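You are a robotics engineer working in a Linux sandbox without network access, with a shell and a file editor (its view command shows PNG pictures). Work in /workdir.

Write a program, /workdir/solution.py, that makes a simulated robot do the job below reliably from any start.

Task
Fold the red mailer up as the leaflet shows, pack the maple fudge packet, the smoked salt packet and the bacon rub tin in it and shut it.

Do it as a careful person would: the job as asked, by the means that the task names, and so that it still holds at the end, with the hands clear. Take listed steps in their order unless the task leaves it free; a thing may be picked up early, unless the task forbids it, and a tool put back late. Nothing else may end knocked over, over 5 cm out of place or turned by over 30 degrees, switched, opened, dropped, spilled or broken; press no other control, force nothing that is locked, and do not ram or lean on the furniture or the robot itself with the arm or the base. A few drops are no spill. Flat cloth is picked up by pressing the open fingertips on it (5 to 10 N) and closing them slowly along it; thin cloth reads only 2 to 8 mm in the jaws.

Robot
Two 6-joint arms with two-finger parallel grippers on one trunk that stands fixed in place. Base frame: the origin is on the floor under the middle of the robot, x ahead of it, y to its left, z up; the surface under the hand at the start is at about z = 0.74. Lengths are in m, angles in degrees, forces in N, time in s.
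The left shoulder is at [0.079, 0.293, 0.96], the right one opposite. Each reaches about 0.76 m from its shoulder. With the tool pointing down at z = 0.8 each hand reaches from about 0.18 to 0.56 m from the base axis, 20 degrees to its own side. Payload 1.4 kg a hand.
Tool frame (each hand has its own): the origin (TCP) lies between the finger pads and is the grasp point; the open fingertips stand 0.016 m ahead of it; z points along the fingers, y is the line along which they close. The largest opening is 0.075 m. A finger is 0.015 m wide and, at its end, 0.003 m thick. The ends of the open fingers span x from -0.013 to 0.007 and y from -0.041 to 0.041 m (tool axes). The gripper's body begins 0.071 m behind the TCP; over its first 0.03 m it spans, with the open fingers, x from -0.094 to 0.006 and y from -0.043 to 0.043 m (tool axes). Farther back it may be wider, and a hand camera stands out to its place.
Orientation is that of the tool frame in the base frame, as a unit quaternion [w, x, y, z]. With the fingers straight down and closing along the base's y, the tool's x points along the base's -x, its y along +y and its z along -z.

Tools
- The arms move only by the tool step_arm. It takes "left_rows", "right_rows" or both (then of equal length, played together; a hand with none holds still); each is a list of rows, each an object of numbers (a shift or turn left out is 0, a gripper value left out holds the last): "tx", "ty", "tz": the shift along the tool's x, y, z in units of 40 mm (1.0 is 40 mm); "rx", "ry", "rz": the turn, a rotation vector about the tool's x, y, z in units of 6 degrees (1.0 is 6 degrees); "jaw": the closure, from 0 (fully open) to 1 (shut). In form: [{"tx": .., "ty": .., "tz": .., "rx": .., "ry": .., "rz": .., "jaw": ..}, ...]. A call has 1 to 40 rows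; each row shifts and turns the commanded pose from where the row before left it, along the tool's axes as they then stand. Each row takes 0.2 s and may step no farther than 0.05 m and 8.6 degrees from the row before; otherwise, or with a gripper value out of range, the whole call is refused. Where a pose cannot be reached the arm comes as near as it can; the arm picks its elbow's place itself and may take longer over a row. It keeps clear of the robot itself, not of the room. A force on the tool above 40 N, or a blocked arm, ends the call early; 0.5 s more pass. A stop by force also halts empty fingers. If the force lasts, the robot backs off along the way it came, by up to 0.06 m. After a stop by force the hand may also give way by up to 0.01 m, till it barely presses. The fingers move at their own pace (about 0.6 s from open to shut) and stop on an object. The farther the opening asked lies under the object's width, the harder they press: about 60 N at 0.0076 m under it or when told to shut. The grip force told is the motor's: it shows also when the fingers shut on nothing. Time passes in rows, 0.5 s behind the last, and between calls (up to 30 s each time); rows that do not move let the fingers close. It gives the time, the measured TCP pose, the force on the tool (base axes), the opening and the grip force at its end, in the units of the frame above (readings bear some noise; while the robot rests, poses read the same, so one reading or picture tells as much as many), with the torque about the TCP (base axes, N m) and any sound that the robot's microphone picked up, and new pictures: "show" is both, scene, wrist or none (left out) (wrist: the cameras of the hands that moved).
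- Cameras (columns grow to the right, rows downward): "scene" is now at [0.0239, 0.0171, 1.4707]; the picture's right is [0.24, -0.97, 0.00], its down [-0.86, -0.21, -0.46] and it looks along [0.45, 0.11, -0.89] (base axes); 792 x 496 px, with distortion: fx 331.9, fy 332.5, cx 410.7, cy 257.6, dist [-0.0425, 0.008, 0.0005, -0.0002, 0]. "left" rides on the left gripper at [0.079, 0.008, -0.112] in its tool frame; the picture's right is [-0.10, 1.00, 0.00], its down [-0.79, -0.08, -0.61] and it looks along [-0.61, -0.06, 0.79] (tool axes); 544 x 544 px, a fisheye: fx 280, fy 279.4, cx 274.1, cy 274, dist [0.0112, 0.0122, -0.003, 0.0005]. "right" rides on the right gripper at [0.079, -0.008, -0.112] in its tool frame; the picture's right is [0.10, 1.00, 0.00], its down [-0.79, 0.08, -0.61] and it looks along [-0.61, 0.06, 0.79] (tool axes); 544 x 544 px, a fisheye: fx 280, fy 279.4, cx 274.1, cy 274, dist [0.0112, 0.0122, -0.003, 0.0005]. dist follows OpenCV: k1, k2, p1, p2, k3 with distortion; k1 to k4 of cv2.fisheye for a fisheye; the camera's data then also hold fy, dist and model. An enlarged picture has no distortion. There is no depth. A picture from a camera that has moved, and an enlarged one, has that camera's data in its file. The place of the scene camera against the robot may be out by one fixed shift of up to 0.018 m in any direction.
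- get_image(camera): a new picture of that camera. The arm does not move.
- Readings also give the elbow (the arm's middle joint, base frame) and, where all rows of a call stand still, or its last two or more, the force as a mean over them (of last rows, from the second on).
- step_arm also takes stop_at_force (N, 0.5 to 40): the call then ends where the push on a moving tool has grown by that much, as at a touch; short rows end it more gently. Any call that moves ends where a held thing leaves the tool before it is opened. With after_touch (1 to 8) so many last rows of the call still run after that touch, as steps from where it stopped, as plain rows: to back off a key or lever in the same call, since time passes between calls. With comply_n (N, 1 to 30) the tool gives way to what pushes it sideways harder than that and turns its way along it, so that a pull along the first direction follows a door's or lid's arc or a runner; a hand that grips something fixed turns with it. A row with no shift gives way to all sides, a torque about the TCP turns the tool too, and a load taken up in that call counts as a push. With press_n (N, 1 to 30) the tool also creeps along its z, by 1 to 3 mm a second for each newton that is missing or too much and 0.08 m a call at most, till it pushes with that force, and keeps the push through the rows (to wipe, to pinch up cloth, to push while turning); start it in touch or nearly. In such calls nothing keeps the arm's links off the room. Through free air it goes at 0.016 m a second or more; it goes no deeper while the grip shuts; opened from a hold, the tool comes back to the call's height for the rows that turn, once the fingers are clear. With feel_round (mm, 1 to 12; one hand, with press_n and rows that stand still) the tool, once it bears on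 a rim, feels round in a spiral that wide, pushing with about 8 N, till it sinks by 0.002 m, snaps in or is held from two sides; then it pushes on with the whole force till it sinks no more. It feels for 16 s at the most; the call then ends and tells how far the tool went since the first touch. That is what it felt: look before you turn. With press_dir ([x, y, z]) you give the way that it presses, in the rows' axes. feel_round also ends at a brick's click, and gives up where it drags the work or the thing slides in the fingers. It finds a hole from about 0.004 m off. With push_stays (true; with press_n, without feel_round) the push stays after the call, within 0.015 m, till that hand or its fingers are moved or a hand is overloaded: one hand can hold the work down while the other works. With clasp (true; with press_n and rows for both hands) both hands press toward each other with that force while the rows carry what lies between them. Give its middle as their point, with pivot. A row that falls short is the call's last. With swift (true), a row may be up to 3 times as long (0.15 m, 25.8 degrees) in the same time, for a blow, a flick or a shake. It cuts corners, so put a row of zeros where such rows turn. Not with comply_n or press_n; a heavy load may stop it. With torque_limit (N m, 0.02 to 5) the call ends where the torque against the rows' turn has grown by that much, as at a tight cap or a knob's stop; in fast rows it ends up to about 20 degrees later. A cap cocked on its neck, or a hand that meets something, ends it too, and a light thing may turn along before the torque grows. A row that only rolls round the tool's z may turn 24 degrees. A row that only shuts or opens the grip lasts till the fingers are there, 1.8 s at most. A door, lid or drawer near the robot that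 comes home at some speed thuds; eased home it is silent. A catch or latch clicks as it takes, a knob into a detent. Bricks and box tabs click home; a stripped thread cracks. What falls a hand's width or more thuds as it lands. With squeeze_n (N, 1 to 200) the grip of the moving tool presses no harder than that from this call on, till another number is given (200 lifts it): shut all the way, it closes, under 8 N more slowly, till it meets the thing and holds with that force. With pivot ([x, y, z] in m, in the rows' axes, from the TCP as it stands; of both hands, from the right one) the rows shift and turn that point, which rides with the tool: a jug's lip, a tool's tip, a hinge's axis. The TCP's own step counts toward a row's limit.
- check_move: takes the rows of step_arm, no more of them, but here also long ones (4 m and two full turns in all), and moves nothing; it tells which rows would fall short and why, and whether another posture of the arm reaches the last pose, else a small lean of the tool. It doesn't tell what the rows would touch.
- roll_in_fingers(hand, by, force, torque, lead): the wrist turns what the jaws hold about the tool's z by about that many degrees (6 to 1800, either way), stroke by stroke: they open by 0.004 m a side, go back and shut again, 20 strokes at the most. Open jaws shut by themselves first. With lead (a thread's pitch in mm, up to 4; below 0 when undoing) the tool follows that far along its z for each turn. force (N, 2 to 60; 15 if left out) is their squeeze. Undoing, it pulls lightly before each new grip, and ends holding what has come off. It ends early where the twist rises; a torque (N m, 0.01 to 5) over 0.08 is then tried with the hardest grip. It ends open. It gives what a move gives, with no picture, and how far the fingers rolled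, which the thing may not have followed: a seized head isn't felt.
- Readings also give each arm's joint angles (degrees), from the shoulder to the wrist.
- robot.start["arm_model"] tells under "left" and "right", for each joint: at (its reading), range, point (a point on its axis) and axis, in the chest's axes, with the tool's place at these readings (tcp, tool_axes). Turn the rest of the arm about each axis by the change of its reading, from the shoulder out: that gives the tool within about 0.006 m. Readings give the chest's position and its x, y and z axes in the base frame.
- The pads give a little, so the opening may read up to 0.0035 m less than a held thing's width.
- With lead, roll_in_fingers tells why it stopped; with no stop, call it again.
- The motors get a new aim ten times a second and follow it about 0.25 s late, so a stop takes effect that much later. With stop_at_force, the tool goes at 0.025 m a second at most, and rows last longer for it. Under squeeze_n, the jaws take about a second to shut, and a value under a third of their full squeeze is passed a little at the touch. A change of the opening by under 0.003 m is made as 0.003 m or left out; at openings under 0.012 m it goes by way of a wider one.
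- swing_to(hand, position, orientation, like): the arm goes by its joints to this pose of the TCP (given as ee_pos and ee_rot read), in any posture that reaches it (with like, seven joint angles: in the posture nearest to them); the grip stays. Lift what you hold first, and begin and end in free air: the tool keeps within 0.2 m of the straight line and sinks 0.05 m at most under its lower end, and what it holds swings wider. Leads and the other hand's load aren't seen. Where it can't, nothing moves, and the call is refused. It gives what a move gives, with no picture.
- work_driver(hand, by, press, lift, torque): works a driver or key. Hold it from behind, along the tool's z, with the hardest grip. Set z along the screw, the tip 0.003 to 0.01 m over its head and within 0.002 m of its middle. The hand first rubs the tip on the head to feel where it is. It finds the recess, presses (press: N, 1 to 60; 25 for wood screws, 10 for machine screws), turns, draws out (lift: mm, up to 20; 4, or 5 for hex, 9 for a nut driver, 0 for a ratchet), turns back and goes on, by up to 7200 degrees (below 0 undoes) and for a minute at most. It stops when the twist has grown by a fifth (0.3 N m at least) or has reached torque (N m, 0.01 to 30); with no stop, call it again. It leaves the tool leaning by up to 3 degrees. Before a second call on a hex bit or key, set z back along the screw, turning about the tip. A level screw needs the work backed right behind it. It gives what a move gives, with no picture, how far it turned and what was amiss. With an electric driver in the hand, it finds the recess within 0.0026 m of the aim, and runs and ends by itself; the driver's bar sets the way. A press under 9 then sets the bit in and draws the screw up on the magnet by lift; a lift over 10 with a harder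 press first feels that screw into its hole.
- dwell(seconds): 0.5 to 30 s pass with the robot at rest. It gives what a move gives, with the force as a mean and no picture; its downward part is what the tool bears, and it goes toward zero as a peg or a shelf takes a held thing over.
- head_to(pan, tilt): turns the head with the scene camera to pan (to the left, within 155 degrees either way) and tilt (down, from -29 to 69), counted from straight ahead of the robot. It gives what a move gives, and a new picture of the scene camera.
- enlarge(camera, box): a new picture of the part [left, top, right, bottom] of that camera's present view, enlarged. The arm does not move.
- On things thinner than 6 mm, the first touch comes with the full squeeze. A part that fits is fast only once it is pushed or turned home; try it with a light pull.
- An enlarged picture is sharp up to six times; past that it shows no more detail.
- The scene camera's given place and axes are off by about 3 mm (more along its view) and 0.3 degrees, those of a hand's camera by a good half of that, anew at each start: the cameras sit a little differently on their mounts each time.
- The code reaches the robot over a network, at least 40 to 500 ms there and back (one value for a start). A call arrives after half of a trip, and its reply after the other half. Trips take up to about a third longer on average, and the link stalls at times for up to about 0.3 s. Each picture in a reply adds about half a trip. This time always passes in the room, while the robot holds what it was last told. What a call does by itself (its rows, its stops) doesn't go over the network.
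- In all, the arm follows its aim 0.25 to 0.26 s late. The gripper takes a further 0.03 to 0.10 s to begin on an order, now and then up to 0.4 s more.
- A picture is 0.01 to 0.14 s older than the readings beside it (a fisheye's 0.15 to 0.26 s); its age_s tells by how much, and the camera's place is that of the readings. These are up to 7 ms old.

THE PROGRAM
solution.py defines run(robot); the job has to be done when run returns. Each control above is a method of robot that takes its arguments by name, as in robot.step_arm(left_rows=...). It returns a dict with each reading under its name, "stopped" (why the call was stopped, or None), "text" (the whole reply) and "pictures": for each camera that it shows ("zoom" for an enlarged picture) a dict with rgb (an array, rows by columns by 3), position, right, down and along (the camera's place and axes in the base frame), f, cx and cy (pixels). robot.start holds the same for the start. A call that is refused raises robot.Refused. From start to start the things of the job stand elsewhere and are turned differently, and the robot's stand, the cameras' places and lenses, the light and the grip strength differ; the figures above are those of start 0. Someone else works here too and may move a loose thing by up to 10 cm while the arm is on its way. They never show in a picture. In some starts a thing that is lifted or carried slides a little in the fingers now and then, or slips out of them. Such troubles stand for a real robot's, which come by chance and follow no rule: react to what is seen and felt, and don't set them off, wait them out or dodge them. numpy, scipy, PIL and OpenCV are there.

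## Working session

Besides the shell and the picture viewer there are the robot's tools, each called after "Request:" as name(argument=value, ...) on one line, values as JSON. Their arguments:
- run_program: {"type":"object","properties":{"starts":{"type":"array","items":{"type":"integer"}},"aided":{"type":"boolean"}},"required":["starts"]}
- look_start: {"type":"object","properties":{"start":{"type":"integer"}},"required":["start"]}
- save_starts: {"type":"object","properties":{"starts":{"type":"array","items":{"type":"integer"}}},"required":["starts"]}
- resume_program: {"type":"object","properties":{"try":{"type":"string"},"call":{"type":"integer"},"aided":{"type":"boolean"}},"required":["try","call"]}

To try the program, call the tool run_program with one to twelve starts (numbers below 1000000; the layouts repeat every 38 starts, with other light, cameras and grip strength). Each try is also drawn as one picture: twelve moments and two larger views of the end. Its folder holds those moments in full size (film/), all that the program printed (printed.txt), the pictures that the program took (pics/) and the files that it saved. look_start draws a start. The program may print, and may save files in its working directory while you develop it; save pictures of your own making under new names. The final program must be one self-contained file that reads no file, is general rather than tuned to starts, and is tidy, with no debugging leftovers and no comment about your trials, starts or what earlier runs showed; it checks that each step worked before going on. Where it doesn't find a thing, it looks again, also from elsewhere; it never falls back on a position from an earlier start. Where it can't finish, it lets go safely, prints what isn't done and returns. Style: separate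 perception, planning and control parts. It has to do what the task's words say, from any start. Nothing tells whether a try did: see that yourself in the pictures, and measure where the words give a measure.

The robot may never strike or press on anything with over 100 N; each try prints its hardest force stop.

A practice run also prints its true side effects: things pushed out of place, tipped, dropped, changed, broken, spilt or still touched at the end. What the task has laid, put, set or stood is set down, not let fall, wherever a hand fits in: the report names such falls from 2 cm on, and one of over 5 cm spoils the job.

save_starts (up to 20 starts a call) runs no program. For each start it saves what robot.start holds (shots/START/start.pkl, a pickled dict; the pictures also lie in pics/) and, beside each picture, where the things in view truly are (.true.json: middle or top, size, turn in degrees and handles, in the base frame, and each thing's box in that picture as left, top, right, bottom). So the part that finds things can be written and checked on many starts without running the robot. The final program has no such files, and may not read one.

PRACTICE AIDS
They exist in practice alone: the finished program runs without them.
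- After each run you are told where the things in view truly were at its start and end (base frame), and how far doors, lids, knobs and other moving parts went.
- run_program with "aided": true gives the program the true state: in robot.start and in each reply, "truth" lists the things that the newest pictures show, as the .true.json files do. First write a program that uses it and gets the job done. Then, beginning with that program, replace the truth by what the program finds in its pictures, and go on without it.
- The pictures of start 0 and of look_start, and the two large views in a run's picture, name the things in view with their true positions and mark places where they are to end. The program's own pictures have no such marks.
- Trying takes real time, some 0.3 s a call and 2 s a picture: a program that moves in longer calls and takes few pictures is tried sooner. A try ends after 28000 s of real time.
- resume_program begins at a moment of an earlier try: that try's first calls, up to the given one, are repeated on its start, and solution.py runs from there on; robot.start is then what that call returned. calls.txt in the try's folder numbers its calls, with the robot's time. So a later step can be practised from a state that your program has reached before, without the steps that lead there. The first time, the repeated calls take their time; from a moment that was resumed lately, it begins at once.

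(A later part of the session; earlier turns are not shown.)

View /workdir/view/a.png

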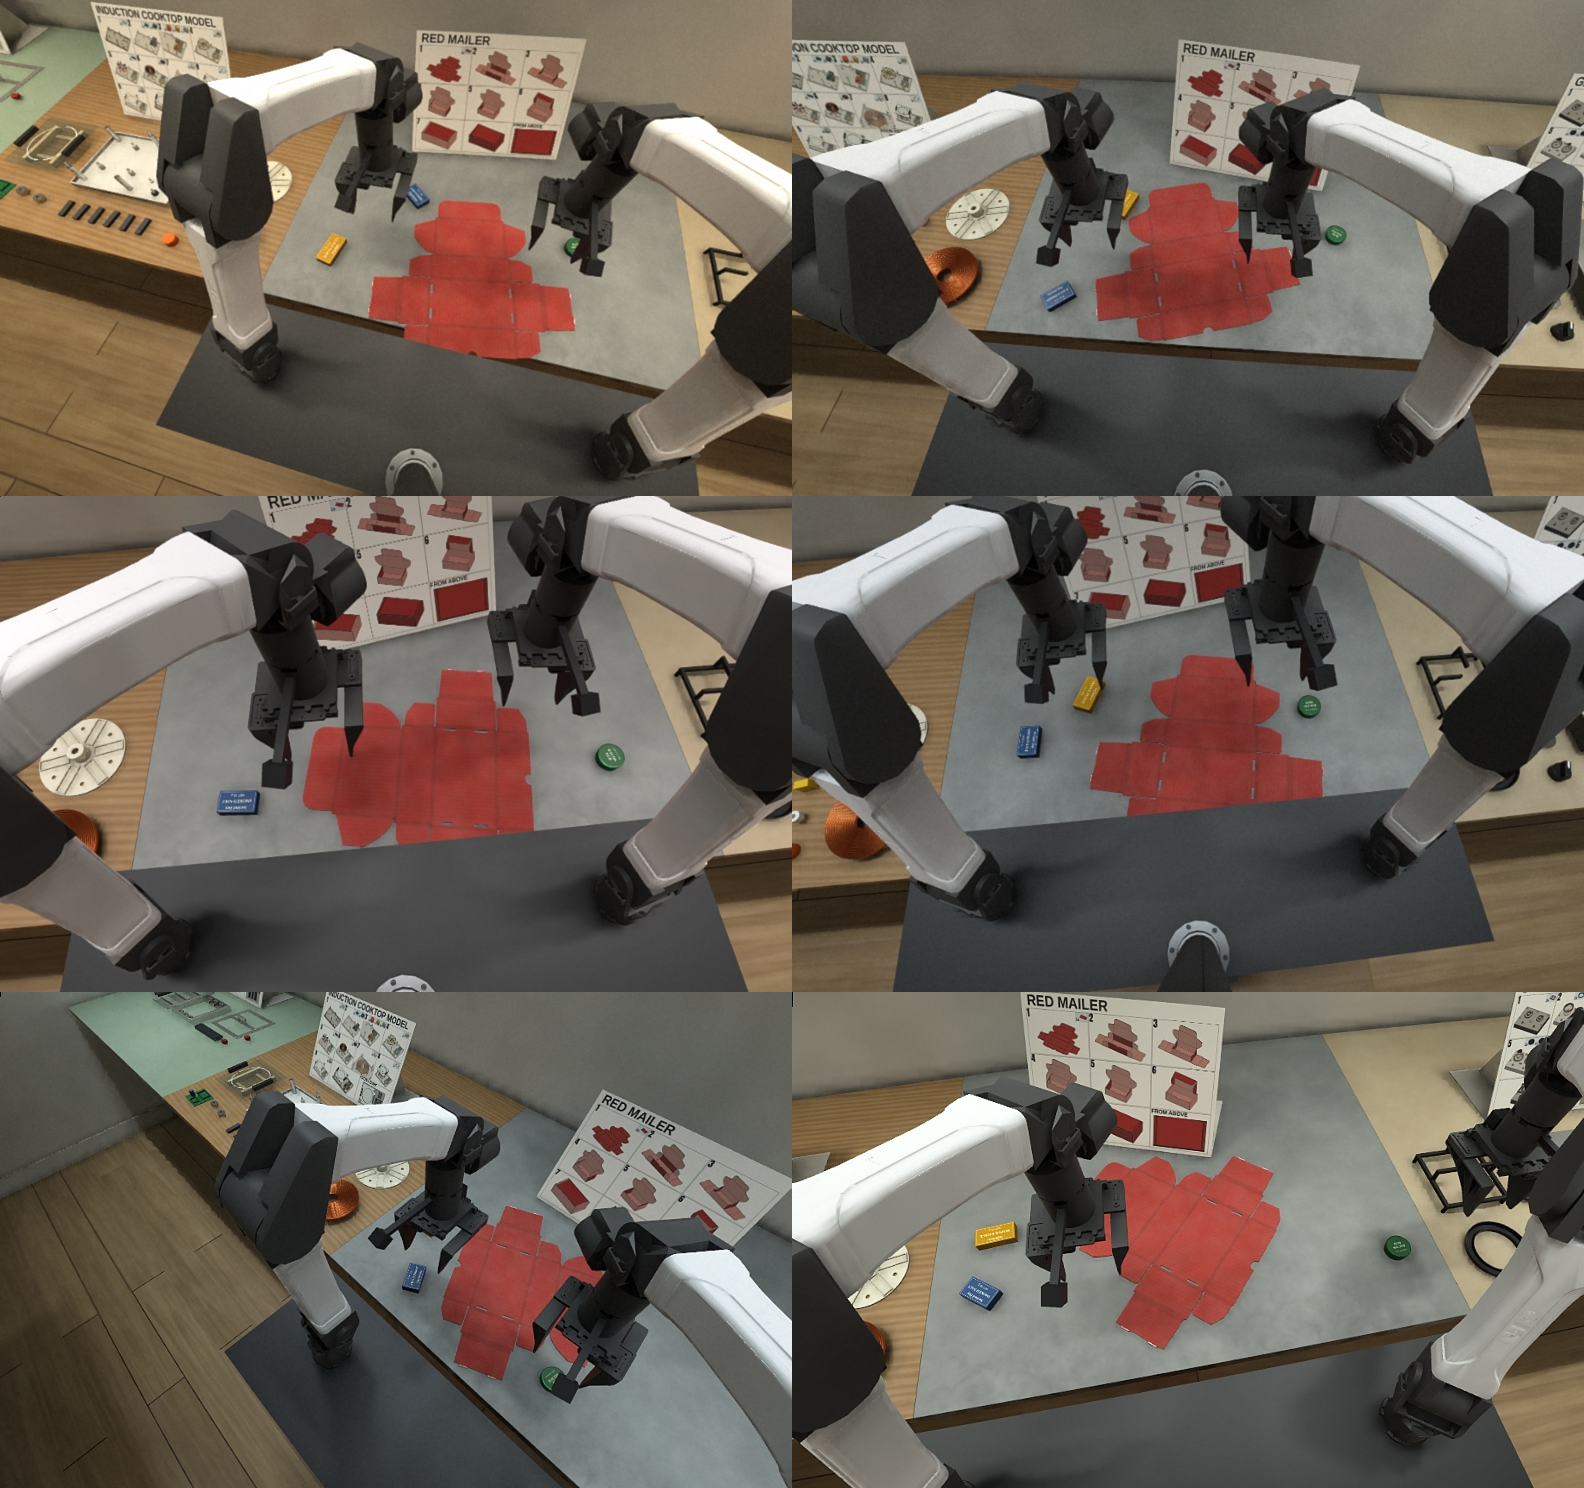

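```bash
cd /workdir; cat > solution.py <<'E'
import numpy as np
def run(robot):
    print([a for a in dir(robot) if not a.startswith('_')])
    for t in robot.start.get('truth',[]): print(t)
    r=robot.enlarge(camera='scene',box=[405,20,595,165])
    print(r['text']); print({k:v for k,v in r['pictures']['zoom'].items() if k!='rgb'}, r['pictures']['zoom']['rgb'].shape)
    robot.enlarge(camera='scene',box=[410,25,510,95])
    robot.enlarge(camera='scene',box=[490,25,590,95])
    robot.enlarge(camera='scene',box=[410,85,510,160])
    robot.enlarge(camera='scene',box=[490,85,590,160])
    r=robot.step_arm(left_rows=[{'ty':1.0}]*4,right_rows=[{'ty':-1.0}]*4,show='scene')
    print(r['text'])
    for t in r.get('truth',[]): print(t)
    r=robot.enlarge(camera='scene',box=[355,190,590,370])
    for t in r.get('truth',[]): print(t)
    r=robot.enlarge(camera='scene',box=[355,260,475,350])
    r=robot.enlarge(camera='scene',box=[470,260,590,370])
    r=robot.enlarge(camera='scene',box=[405,190,545,290])
E
```

```text
(no output)
```

Request:
run_program(starts=[0], aided=true)

```text
start 0: the program ran to its end; ended at 3 s after 10 calls; force stops 0; side effects: none; picture: runs/003_start0/film.png
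truly, at the start (base frame, m): red mailer middle [0.306, -0.05, 0.741], turned -80.0 degrees; maple fudge packet middle [0.357, 0.304, 0.749], turned 168.0 degrees; red mailer inside top [0.31, -0.049, 0.743], turned -80.0 degrees; smoked salt packet middle [0.566, 0.141, 0.749], turned 49.0 degrees; bacon rub tin middle [0.506, -0.276, 0.749], turned 109.0 degrees; red mailer right outer wall middle [0.329, -0.178, 0.741], turned to -0.0 degrees (shut 90.0, open 0.0); red mailer right back ear middle [0.412, -0.153, 0.741], turned to 0.0 degrees (shut 90.0, open 0.0); red mailer right wall top middle [0.335, -0.212, 0.741], turned to 0.0 degrees (shut 90.0, open 0.0); red mailer right inner wall middle [0.341, -0.246, 0.741], turned to 0.0 degrees (shut 90.0, open 0.0); red mailer left inner wall middle [0.27, 0.146, 0.741], turned to 0.0 degrees (shut 90.0, open 0.0); red mailer left back ear middle [0.37, 0.083, 0.741], turned to 0.0 degrees (shut 90.0, open 0.0); red mailer left wall top middle [0.276, 0.112, 0.741], turned to 0.0 degrees (shut 90.0, open 0.0); red mailer right front ear middle [0.242, -0.184, 0.741], turned to -0.0 degrees (shut 90.0, open 0.0); red mailer back wall middle [0.393, -0.034, 0.741], turned to -0.0 degrees (shut 90.0, open 0.0); red mailer left outer wall middle [0.283, 0.078, 0.741], turned to -0.0 degrees (shut 90.0, open 0.0); red mailer left lid wing middle [0.458, 0.089, 0.741], turned to 0.0 degrees (shut 90.0, open 0.0)
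truly, at the end (base frame, m): red mailer middle [0.306, -0.05, 0.741], turned -80.0 degrees; maple fudge packet middle [0.357, 0.304, 0.749], turned 168.0 degrees; red mailer inside top [0.31, -0.049, 0.743], turned -80.0 degrees; smoked salt packet middle [0.566, 0.141, 0.749], turned 49.0 degrees; bacon rub tin middle [0.506, -0.276, 0.749], turned 109.0 degrees; red mailer right inner wall middle [0.341, -0.246, 0.741], turned to 0.0 degrees (shut 90.0, open 0.0); red mailer right wall top middle [0.335, -0.212, 0.741], turned to 0.0 degrees (shut 90.0, open 0.0); red mailer right outer wall middle [0.329, -0.178, 0.741], turned to -0.0 degrees (shut 90.0, open 0.0); red mailer right back ear middle [0.412, -0.153, 0.741], turned to 0.0 degrees (shut 90.0, open 0.0); red mailer right front ear middle [0.242, -0.184, 0.741], turned to -0.0 degrees (shut 90.0, open 0.0); red mailer left inner wall middle [0.27, 0.146, 0.741], turned to 0.0 degrees (shut 90.0, open 0.0); copper coil middle [0.329, 0.569, 0.757], turned -90.0 degrees; red mailer left wall top middle [0.276, 0.112, 0.741], turned to 0.0 degrees (shut 90.0, open 0.0); coil rest middle [0.329, 0.569, 0.747], turned -90.0 degrees; red mailer right lid wing middle [0.497, -0.128, 0.741], turned to 0.0 degrees (shut 90.0, open 0.0); red mailer left back ear middle [0.37, 0.083, 0.741], turned to 0.0 degrees (shut 90.0, open 0.0)
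truly, parts that move: red mailer right outer wall turns from 90 (shut) to 0 (open) degrees: -0 at the start, -0 to -0 on the way, -0 at the end; red mailer right back ear turns from 90 (shut) to 0 (open) degrees: 0 at the start, 0 to 0 on the way, 0 at the end; red mailer right wall top turns from 90 (shut) to 0 (open) degrees: 0 at the start, 0 to 0 on the way, 0 at the end; red mailer right inner wall turns from 90 (shut) to 0 (open) degrees: 0 at the start, 0 to 0 on the way, 0 at the end; red mailer left inner wall turns from 90 (shut) to 0 (open) degrees: 0 at the start, 0 to 0 on the way, 0 at the end; red mailer left back ear turns from 90 (shut) to 0 (open) degrees: 0 at the start, 0 to 0 on the way, 0 at the end; red mailer left wall top turns from 90 (shut) to 0 (open) degrees: 0 at the start, 0 to 0 on the way, 0 at the end; red mailer right front ear turns from 90 (shut) to 0 (open) degrees: -0 at the start, -0 to -0 on the way, -0 at the end
0.0}
{'name': 'smoked salt packet', 'centre': [0.566, 0.141, 0.749], 'size': [0.066, 0.04, 0.018], 'yaw': 49.0, 'tilt': 0, 'foot_top_z': [0.74, 0.758]}
{'name': 'bacon rub tin', 'centre': [0.506, -0.276, 0.749], 'size': [0.049, 0.049, 0.018], 'yaw': 109.0, 'tilt': 0, 'foot_top_z': [0.74, 0.758]}
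{'name': 'red mailer right inner wall', 'centre': [0.341, -0.246, 0.741], 'handles': [[0.345, -0.269, 0.741]], 'moves': 'turns', 'axis': [-0.98, -0.18, 0.0], 'pivot': [0.336, -0.216, 0.741], 'now': 0.0, 'shut_open': [90.0, 0.0]}
{'name': 'red mailer right wall top', 'centre': [0.335, -0.212, 0.741], 'moves': 'turns', 'axis': [-0.98, -0.18, 0.0], 'pivot': [0.334, -0.209, 0.741], 'now': 0.0, 'shut_open': [90.0, 0.0]}
{'name': 'red mailer right outer wall', 'centre': [0.329, -0.178, 0.741], 'moves': 'turns', 'axis': [-0.98, -0.18, 0.0], 'pivot': [0.323, -0.147, 0.741], 'now': -0.0, 'shut_open': [90.0, 0.0]}
{'name': 'red mailer right back ear', 'centre': [0.412, -0.153, 0.741], 'handles': [[0.412, -0.173, 0.741]], 'moves': 'turns', 'axis': [-0.98, -0.18, 0.0], 'pivot': [0.41, -0.128, 0.741], 'now': 0.0, 'shut_open': [90.0, 0.0]}
{'name': 'red mailer right front ear', 'centre': [0.242, -0.184, 0.741], 'handles': [[0.249, -0.202, 0.741]], 'moves': 'turns', 'axis': [-0.98, -0.18, 0.0], 'pivot': [0.235, -0.159, 0.741], 'now': -0.0, 'shut_open': [90.0, 0.0]}
{'name': 'red mailer left inner wall', 'centre': [0.27, 0.146, 0.741], 'handles': [[0.266, 0.169, 0.741]], 'moves': 'turns', 'axis': [0.98, 0.18, 0.0], 'pivot': [0.276, 0.115, 0.741], 'now': 0.0, 'shut_open': [90.0, 0.0]}
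{'name': 'copper coil', 'centre': [0.329, 0.569, 0.757], 'size': [0.148, 0.148, 0.007], 'yaw': -90.0, 'tilt': 0, 'foot_top_z': [0.754, 0.761]}
{'name': 'red mailer left wall top', 'centre': [0.276, 0.112, 0.741], 'moves': 'turns', 'axis': [0.98, 0.18, 0.0], 'pivot': [0.277, 0.109, 0.741], 'now': 0.0, 'shut_open': [90.0, 0.0]}
{'name': 'coil rest', 'centre': [0.329, 0.569, 0.747], 'size': [0.092, 0.11, 0.014], 'yaw': -90.0, 'tilt': 0, 'foot_top_z': [0.74, 0.754]}
{'name': 'red mailer right lid wing', 'centre': [0.497, -0.128, 0.741], 'handles': [[0.513, -0.148, 0.741]], 'moves': 'turns', 'axis': [-0.98, -0.18, 0.0], 'pivot': [0.491, -0.105, 0.741], 'now': 0.0, 'shut_open': [90.0, 0.0]}
{'name': 'red mailer left back ear', 'centre': [0.37, 0.083, 0.741], 'handles': [[0.362, 0.102, 0.741]], 'moves': 'turns', 'axis': [0.98, 0.18, 0.0], 'pivot': [0.376, 0.059, 0.741], 'now': 0.0, 'shut_open': [90.0, 0.0]}
```

```bash
cd /workdir; ls -R runs/003_start0 | head -70; head -c 6000 runs/003_start0/printed.txt; cat runs/003_start0/calls.txt
```

```text
runs/003_start0:
calls.txt
film
film.png
pics
printed.txt
solution.py

runs/003_start0/film:
00_0s.png
01_0s.png
02_0s.png
03_2s.png
04_2s.png
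05_2s.png
06_2s.png
07_2s.png
08_2s.png
09_3s.png
10_3s.png
11_3s.png

runs/003_start0/pics:
000_left.json
000_left.png
000_right.json
000_right.png
000_scene.json
000_scene.png
001_zoom.json
001_zoom.png
002_zoom.json
002_zoom.png
003_zoom.json
003_zoom.png
004_zoom.json
004_zoom.png
005_zoom.json
005_zoom.png
006_scene.json
006_scene.png
007_zoom.json
007_zoom.png
008_zoom.json
008_zoom.png
009_zoom.json
009_zoom.png
010_zoom.json
010_zoom.png
['Refused', 'start']
{'name': 'red mailer', 'centre': [0.306, -0.05, 0.741], 'size': [0.196, 0.113, 0.003], 'yaw': -80.0, 'tilt': 0, 'foot_top_z': [0.74, 0.743]}
{'name': 'maple fudge packet', 'centre': [0.357, 0.304, 0.749], 'size': [0.078, 0.04, 0.018], 'yaw': 168.0, 'tilt': 0, 'foot_top_z': [0.74, 0.758]}
{'name': 'red mailer inside', 'top': [0.31, -0.049, 0.743], 'size': [0.152, 0.086], 'yaw': -80.0}
{'name': 'smoked salt packet', 'centre': [0.566, 0.141, 0.749], 'size': [0.066, 0.04, 0.018], 'yaw': 49.0, 'tilt': 0, 'foot_top_z': [0.74, 0.758]}
{'name': 'bacon rub tin', 'centre': [0.506, -0.276, 0.749], 'size': [0.049, 0.049, 0.018], 'yaw': 109.0, 'tilt': 0, 'foot_top_z': [0.74, 0.758]}
{'name': 'red mailer right outer wall', 'centre': [0.329, -0.178, 0.741], 'moves': 'turns', 'axis': [-0.98, -0.18, 0.0], 'pivot': [0.323, -0.147, 0.741], 'now': -0.0, 'shut_open': [90.0, 0.0]}
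{'name': 'red mailer right back ear', 'centre': [0.412, -0.153, 0.741], 'handles': [[0.412, -0.173, 0.741]], 'moves': 'turns', 'axis': [-0.98, -0.18, 0.0], 'pivot': [0.41, -0.128, 0.741], 'now': 0.0, 'shut_open': [90.0, 0.0]}
{'name': 'red mailer right wall top', 'centre': [0.335, -0.212, 0.741], 'moves': 'turns', 'axis': [-0.98, -0.18, 0.0], 'pivot': [0.334, -0.209, 0.741], 'now': 0.0, 'shut_open': [90.0, 0.0]}
{'name': 'red mailer right inner wall', 'centre': [0.341, -0.246, 0.741], 'handles': [[0.345, -0.269, 0.741]], 'moves': 'turns', 'axis': [-0.98, -0.18, 0.0], 'pivot': [0.336, -0.216, 0.741], 'now': 0.0, 'shut_open': [90.0, 0.0]}
{'name': 'red mailer left inner wall', 'centre': [0.27, 0.146, 0.741], 'handles': [[0.266, 0.169, 0.741]], 'moves': 'turns', 'axis': [0.98, 0.18, 0.0], 'pivot': [0.276, 0.115, 0.741], 'now': 0.0, 'shut_open': [90.0, 0.0]}
{'name': 'red mailer left back ear', 'centre': [0.37, 0.083, 0.741], 'handles': [[0.362, 0.102, 0.741]], 'moves': 'turns', 'axis': [0.98, 0.18, 0.0], 'pivot': [0.376, 0.059, 0.741], 'now': 0.0, 'shut_open': [90.0, 0.0]}
{'name': 'red mailer left wall top', 'centre': [0.276, 0.112, 0.741], 'moves': 'turns', 'axis': [0.98, 0.18, 0.0], 'pivot': [0.277, 0.109, 0.741], 'now': 0.0, 'shut_open': [90.0, 0.0]}
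{'name': 'red mailer right front ear', 'centre': [0.242, -0.184, 0.741], 'handles': [[0.249, -0.202, 0.741]], 'moves': 'turns', 'axis': [-0.98, -0.18, 0.0], 'pivot': [0.235, -0.159, 0.741], 'now': -0.0, 'shut_open': [90.0, 0.0]}
{'name': 'red mailer back wall', 'centre': [0.393, -0.034, 0.741], 'moves': 'turns', 'axis': [0.18, -0.98, 0.0], 'pivot': [0.361, -0.04, 0.741], 'now': -0.0, 'shut_open': [90.0, 0.0]}
{'name': 'red mailer left outer wall', 'centre': [0.283, 0.078, 0.741], 'moves': 'turns', 'axis': [0.98, 0.18, 0.0], 'pivot': [0.288, 0.047, 0.741], 'now': -0.0, 'shut_open': [90.0, 0.0]}
{'name': 'red mailer left lid wing', 'centre': [0.458, 0.089, 0.741], 'handles': [[0.465, 0.114, 0.741]], 'moves': 'turns', 'axis': [0.98, 0.18, 0.0], 'pivot': [0.46, 0.066, 0.741], 'now': 0.0, 'shut_open': [90.0, 0.0]}
3.27 times; it has an f, cx and cy of its own
{'position': array([0.0239, 0.0171, 1.4707]), 'right': array([ 0.2378, -0.9713,  0.    ]), 'down': array([-0.8618, -0.211 , -0.4614]), 'along': array([ 0.4481,  0.1097, -0.8872]), 'f': 1084.8, 'cx': 94.1, 'cy': 801.2, 'age_s': 0.05} (498, 792, 3)
clock: 2.1
left_ee_pos: [0.3558, 0.3315, 0.9485]
left_ee_rot: [-0.005, -0.013, 1.0, 0.007]
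left_contact_force: [4.7, 0.6, 1.3]
left_wrist_torque: [-0.07, 0.05, 0.11]
left_width: 0.075
left_grip_force: 0.0
left_joint angles: [-5.0, 16.0, 0.0, 93.6, 71.0, 90.9, -3.6]
left_elbow: [0.1521, 0.3081, 1.2139]
right_ee_pos: [0.3585, -0.3199, 0.9459]
right_ee_rot: [-0.012, 0.014, 1.0, 0.003]
right_contact_force: [8.0, -0.8, 1.4]
right_wrist_torque: [0.05, 0.05, -0.12]
right_width: 0.075
right_grip_force: 0.1
right_joint angles: [-3.6, 17.2, 0.0, 92.7, 71.5, 89.8, -2.1]
right_elbow: [0.1581, -0.306, 1.2119]
left joints allow a turn about the tool's z of: [110.0, -130.0]
right joints allow a turn about the tool's z of: [130.0, -120.0]
chest position: [-0.0001, -0.0002, 0.96]
chest axes: [[1.0, 0.0, 0.0], [0.0, 1.0, 0.0], [0.0, 0.0, 1.0]]
head pan, tilt: [13.8, 62.5]
{'name': 'red mailer', 'centre': [0.306, -0.05, 0.741], 'size': [0.196, 0.113, 0.003], 'yaw': -80.0, 'tilt': 0, 'foot_top_z': [0.74, 0.743]}
{'name': 'maple fudge packet', 'centre': [0.357, 0.304, 0.749], 'size': [0.078, 0.04, 0.018], 'yaw': 168.0, 'tilt': 0, 'foot_top_z': [0.74, 0.758]}
{'name': 'red mailer inside', 'top': [0.31, -0.049, 0.743], 'size': [0.152, 0.086], 'yaw': -80.0}
{'name': 'smoked salt packet', 'centre': [0.566, 0.141, 0.749], 'size': [0.066, 0.04, 0.018], 'yaw': 49.0, 'tilt': 0, 'foot_top_z': [0.74, 0.758]}
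{'name': 'bacon rub tin', 'centre': [0.506, -0.276, 0.749], 'size': [0.049, 0.049, 0.018], 'yaw': 109.0, 'tilt': 0, 'foot_top_z': [0.74, 0.758]}
{'name': 'red mailer right inner wall', 'centre': [0.341, -0.246, 0.741], 'handles': [[0.345, -0.269, 0.741]], 'moves': 'turns', 'axis': [-0.98, -0.18, 0.0], 'pivot': [0.336, -0.216, 0.741], 'now': 0.0, 'shut_open': [90.0, 0.0]}
{'name': 'red mailer right wall top', 'centre': [0.335, -0.212, 0.741], 'moves': 'turns', 'axis': [-0.98, -0.18, 0.0], 'pivot': [0.334, -0.209, 0.741], 'now': 0.0, 'shut_open': [90.0, 0.0]}
{'name': 'red mailer right outer wall', 'centre': [0.329, -0.178, 0.741], 'moves': 'turns', 'axis': [-0.98, -0.18, 0.0], 'pivot': [0.323, -0.147, 0.741], 'now': -0.0, 'shut_open': [90.0, 0.0]}
{'name': 'red mailer right back ear', 'centre': [0.412, -0.153, 0.741], 'handles': [[0.412, -0.173, 0.741]], 'moves': 'turns', 'axis': [-0.98, -0.18, 0.0], 'pivot': [0.41, -0.128, 0.741], 'now': 0.0, 'shut_open': [90.0, 0.0]}
{'name': 'red mailer right front ear', 'centre': [0.242, -0.184, 0.741], 'handles': [[0.249, -0.202, 0.741]], 'moves': 'turns', 'axis': [-0.98, -0.18, 0.0], 'pivot': [0.235, -0.159, 0.741], 'now': -0.0, 'shut_open': [90.0, 0.0]}
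{'name': 'red mailer left inner wall', 'centre': [0.27, 0.146, 0.741], 'handles': [[0.266, 0.169, 0.741]], '1 0.1 s enlarge
2 0.2 s enlarge
3 0.4 s enlarge
4 0.5 s enlarge
5 0.7 s enlarge
6 2.1 s step_arm
7 2.2 s enlarge
8 2.4 s enlarge
9 2.5 s enlarge
10 2.7 s enlarge
```

View /workdir/runs/003_start0/film.png

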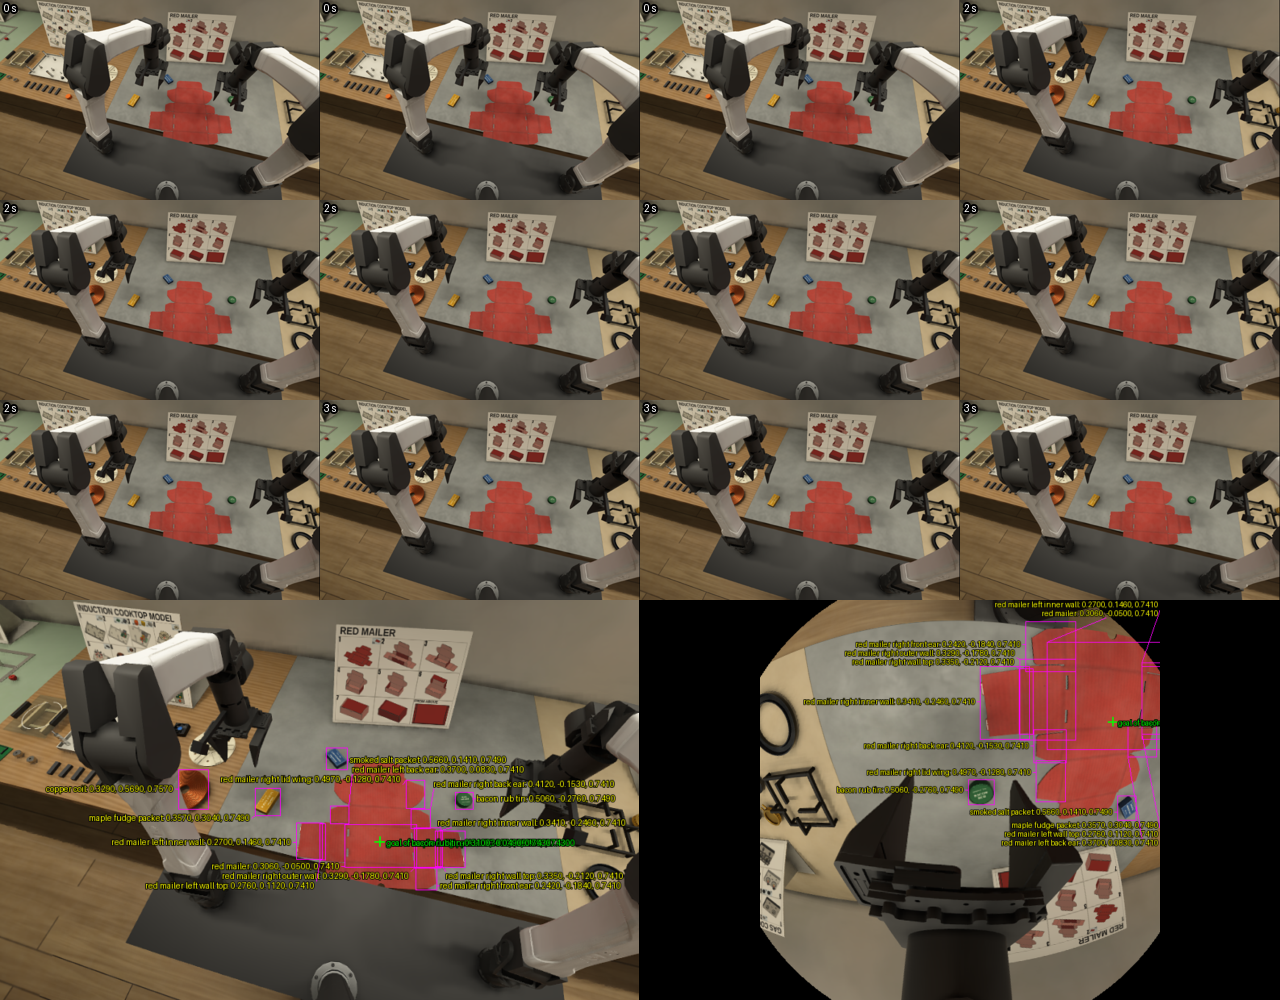

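View /workdir/runs/003_start0/pics/001_zoom.png

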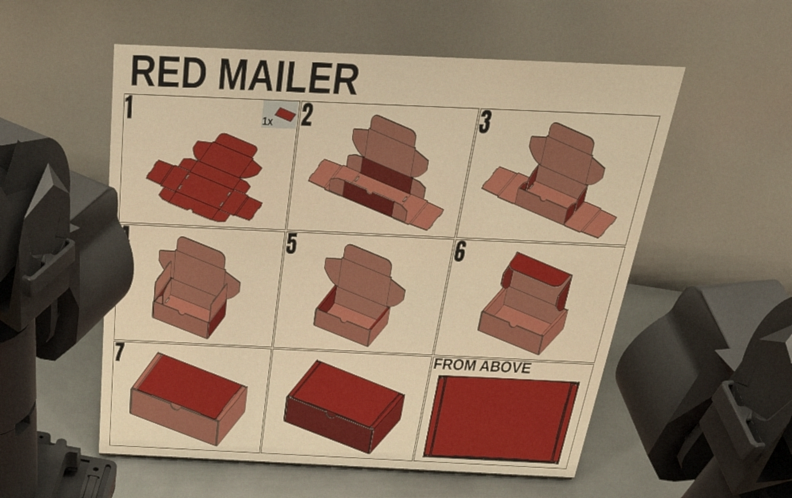

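```bash
cd /workdir; python3 -c "
import cv2,numpy as np
ims=[cv2.imread(f'runs/003_start0/pics/00{i}_zoom.png') for i in (2,3,4,5)]
cv2.imwrite('view/a.png',np.vstack([np.hstack(ims[i:i+2]) for i in (0,2)]))
ims=[cv2.imread(f'runs/003_start0/pics/{i:03d}_zoom.png') for i in (7,8,9,10)]
cv2.imwrite('view/b.png',np.vstack([np.hstack(ims[i:i+2]) for i in (0,2)]))
"
```

```text
(no output)
```

View /workdir/view/a.png

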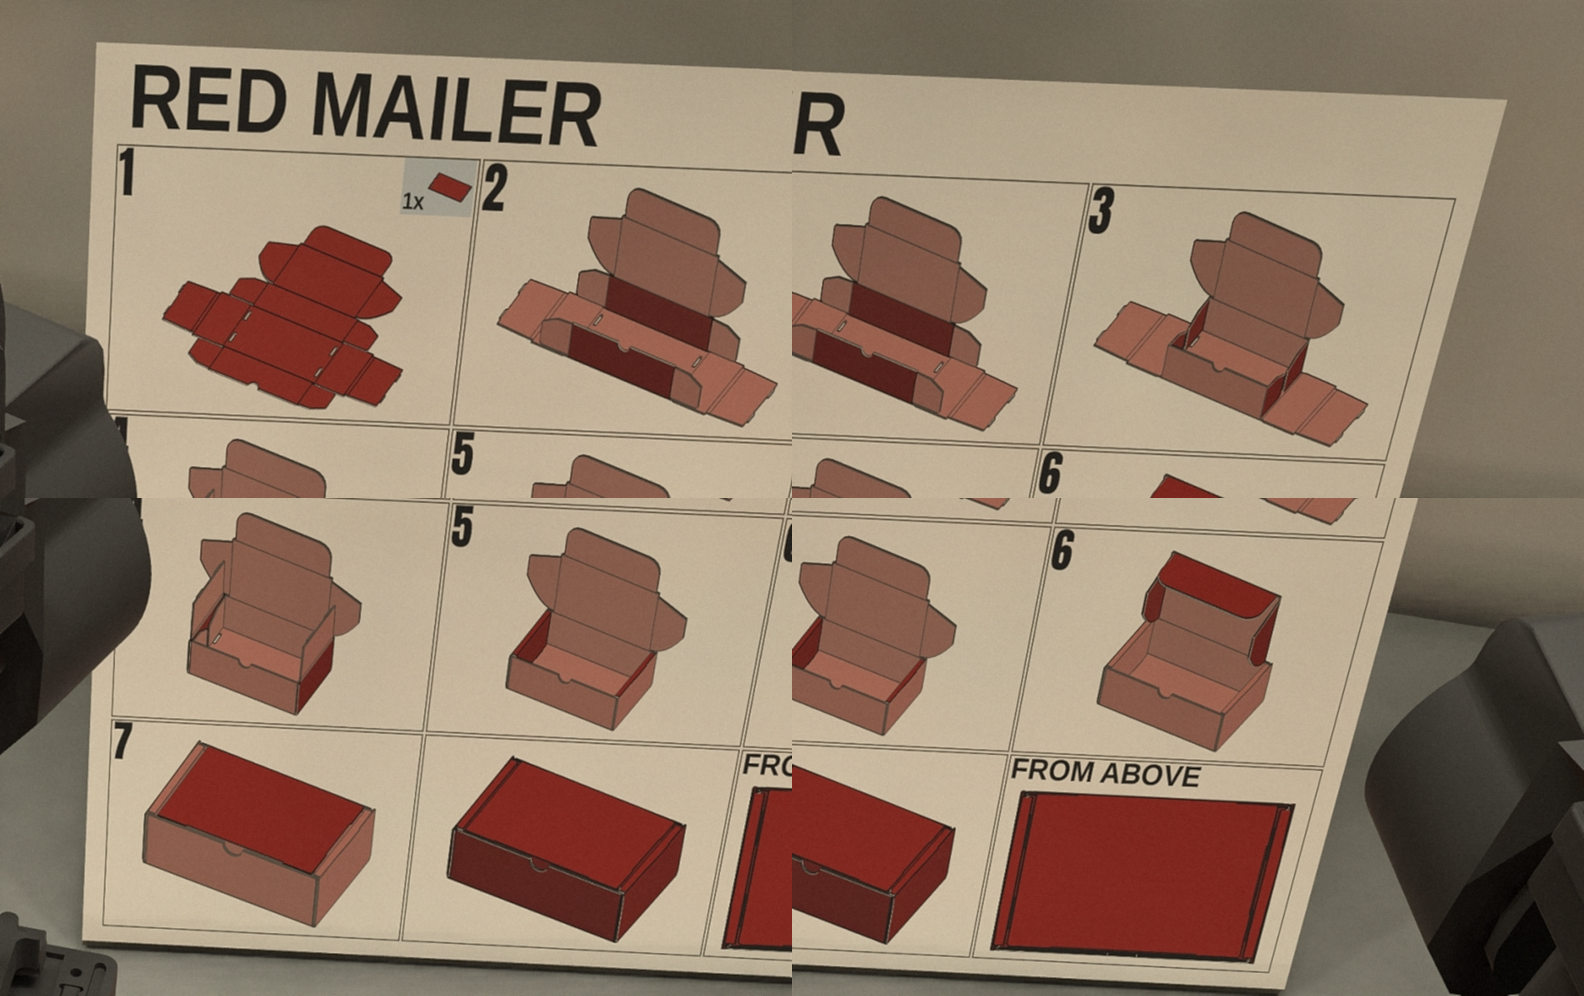

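View /workdir/view/b.png

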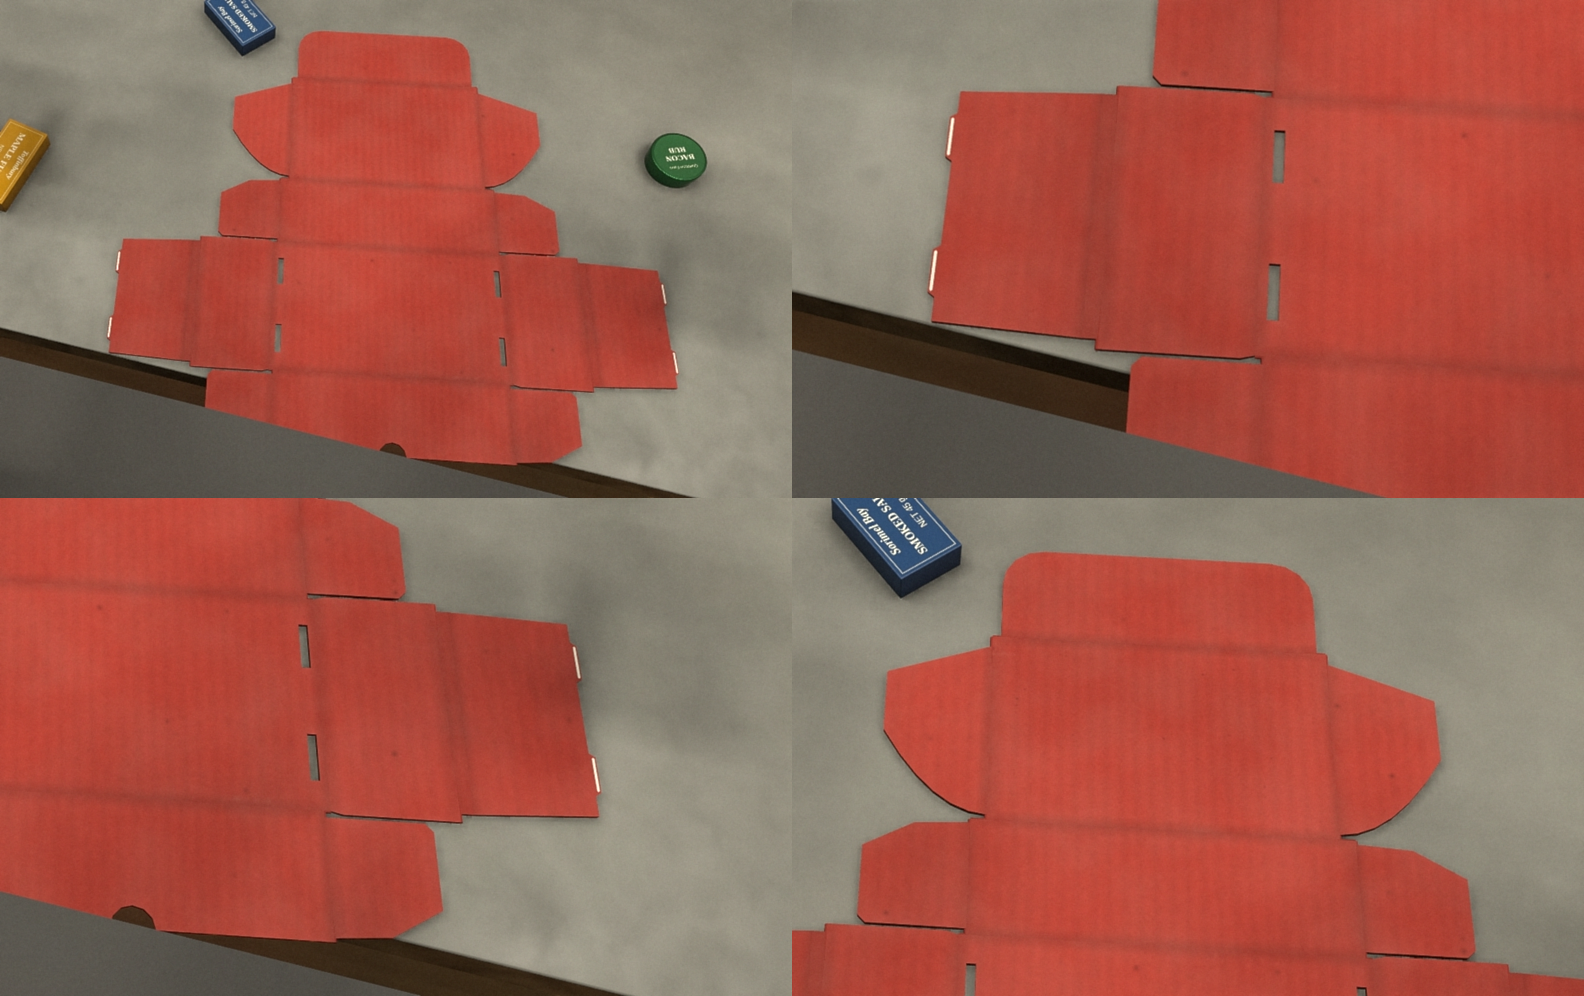

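```bash
cd /workdir; cat > dev/geo.py <<'E'
import pickle,json,glob,numpy as np,collections
D=collections.defaultdict(list)
for i in range(38):
    th={}
    for c in ['scene','left','right']:
        for t in json.load(open(f'shots/{i}/pics/000_{c}.true.json'))['things']: th[t['name']]=t
    m=th['red mailer']; a=np.radians(m['yaw']); R=np.array([[np.cos(a),-np.sin(a),0],[np.sin(a),np.cos(a),0],[0,0,1]]); c=np.array(m['centre']); c[2]=.74
    for n,t in th.items():
        if 'pivot' in t:
            D[n].append(np.r_[R.T@(np.array(t['centre'])-c),R.T@(np.array(t['pivot'])-c),R.T@np.array(t['axis'])/1000, R.T@(np.array(t['handles'][0])-c) if 'handles' in t else [0,0,0],t['now']/1000,np.array(t['shut_open'])/1000])
        elif 'top' in t and 'mailer' in n: D[n].append(R.T@(np.array(t['top'])-c))
np.set_printoptions(precision=1,suppress=True,linewidth=200)
for n in sorted(D): print(n.ljust(30),len(D[n]),np.mean(D[n],0)*1000)
E
python3 dev/geo.py
cat > dev/rect.py <<'E'
import cv2,json,numpy as np
out=np.zeros((1320,1320,3),np.uint8)
a=np.radians(-79.6); R=np.array([[np.cos(a),-np.sin(a),0],[np.sin(a),np.cos(a),0],[0,0,1]]); c=np.array([.306,-.05,.743])
X,Y=np.meshgrid((np.arange(1500)-750)/3000,(900-np.arange(1320))/3000)
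P=np.stack([X,Y,0*X],-1)@R.T+c
out=np.zeros((1320,1500,3),np.uint8)
for k in (7,8,9,10):
    j=json.load(open(f'runs/003_start0/pics/{k:03d}_zoom.json')); im=cv2.imread(f'runs/003_start0/pics/{k:03d}_zoom.png')
    d=P-j['position']; z=d@j['along']; u=j['f']*(d@j['right'])/z+j['cx']; v=j['f']*(d@j['down'])/z+j['cy']
    w=cv2.remap(im,u.astype('f4'),v.astype('f4'),cv2.INTER_LINEAR); m=(u>1)&(u<790)&(v>1)&(v<496); out[m]=w[m]
for x in range(-240,241,20):
    cv2.line(out,(750+3*x,0),(750+3*x,1320),(255,255,0) if x%100==0 else (120,120,0),1); cv2.putText(out,str(x),(750+3*x+2,12),0,.4,(255,255,255))
for y in range(-140,301,20):
    cv2.line(out,(0,900-3*y),(1500,900-3*y),(255,255,0) if y%100==0 else (120,120,0),1); cv2.putText(out,str(y),(2,900-3*y-2),0,.4,(255,255,255))
cv2.imwrite('view/a.png',out)
E
python3 dev/rect.py
```

```text
red mailer back wall           34 [ 0.1 88.1  1.   0.1 56.4  1.   1.  -0.   0.   0.   0.   0.   0.  90.   0. ]
red mailer front wall          34 [  0.  -87.7   1.   -0.  -56.5   1.   -1.    0.    0.    0.    0.    0.    0.   90.    0. ]
red mailer inside              38 [-0.  4.  3.]
red mailer left back ear       19 [-120.    86.5    1.   -95.    88.5    1.    -0.     1.     0.  -139.5   82.5    1.     0.    90.     0. ]
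red mailer left front ear      34 [-120.   -86.7    1.   -94.9  -88.7    1.     0.     1.     0.  -139.4  -82.8    1.     0.    90.     0. ]
red mailer left inner wall     24 [-199.2   -0.2    1.  -168.    -0.1    1.     0.     1.     0.  -222.3   -0.3    1.     0.    90.     0. ]
red mailer left lid wing       13 [-110.5  174.6    1.   -87.2  172.7    1.    -0.     1.     0.  -133.3  185.9    1.     0.    90.     0. ]
red mailer left outer wall     30 [-130.    -0.2    1.   -98.3   -0.1    1.    -0.     1.     0.     0.     0.     0.     0.    90.     0. ]
red mailer left wall top       23 [-165.    -0.1    1.  -161.4   -0.1    1.    -0.     1.     0.     0.     0.     0.     0.    90.     0. ]
red mailer lid                 17 [  0.3 174.5   1.    0.1 119.6   1.    1.   -0.    0.    0.    0.    0.    0.   90.    0. ]
red mailer right back ear      27 [120.1  86.6   1.   95.   88.6   1.   -0.   -1.    0.  139.6  82.6   1.    0.   90.    0. ]
red mailer right front ear     33 [120.  -86.7   1.   95.  -88.8   1.   -0.   -1.    0.  139.5 -82.9   1.    0.   90.    0. ]
red mailer right inner wall    28 [199.2  -0.1   1.  168.2  -0.1   1.   -0.   -1.    0.  222.5  -0.1   1.    0.   90.    0. ]
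red mailer right lid wing      14 [110.8 174.8   1.   87.5 172.9   1.   -0.   -1.    0.  133.4 186.    1.    0.   90.    0. ]
red mailer right outer wall    33 [130.    0.    1.   98.4   0.    1.   -0.   -1.    0.    0.    0.    0.    0.   90.    0. ]
red mailer right wall top      31 [165.   -0.    1.  161.3  -0.1   1.   -0.   -1.    0.    0.    0.    0.    0.   90.    0. ]
red mailer tuck flap           8 [  0.3 257.2   1.    0.2 229.3   1.    1.   -0.    0.   -0.1 277.2   1.    0.   90.    0. ]
```

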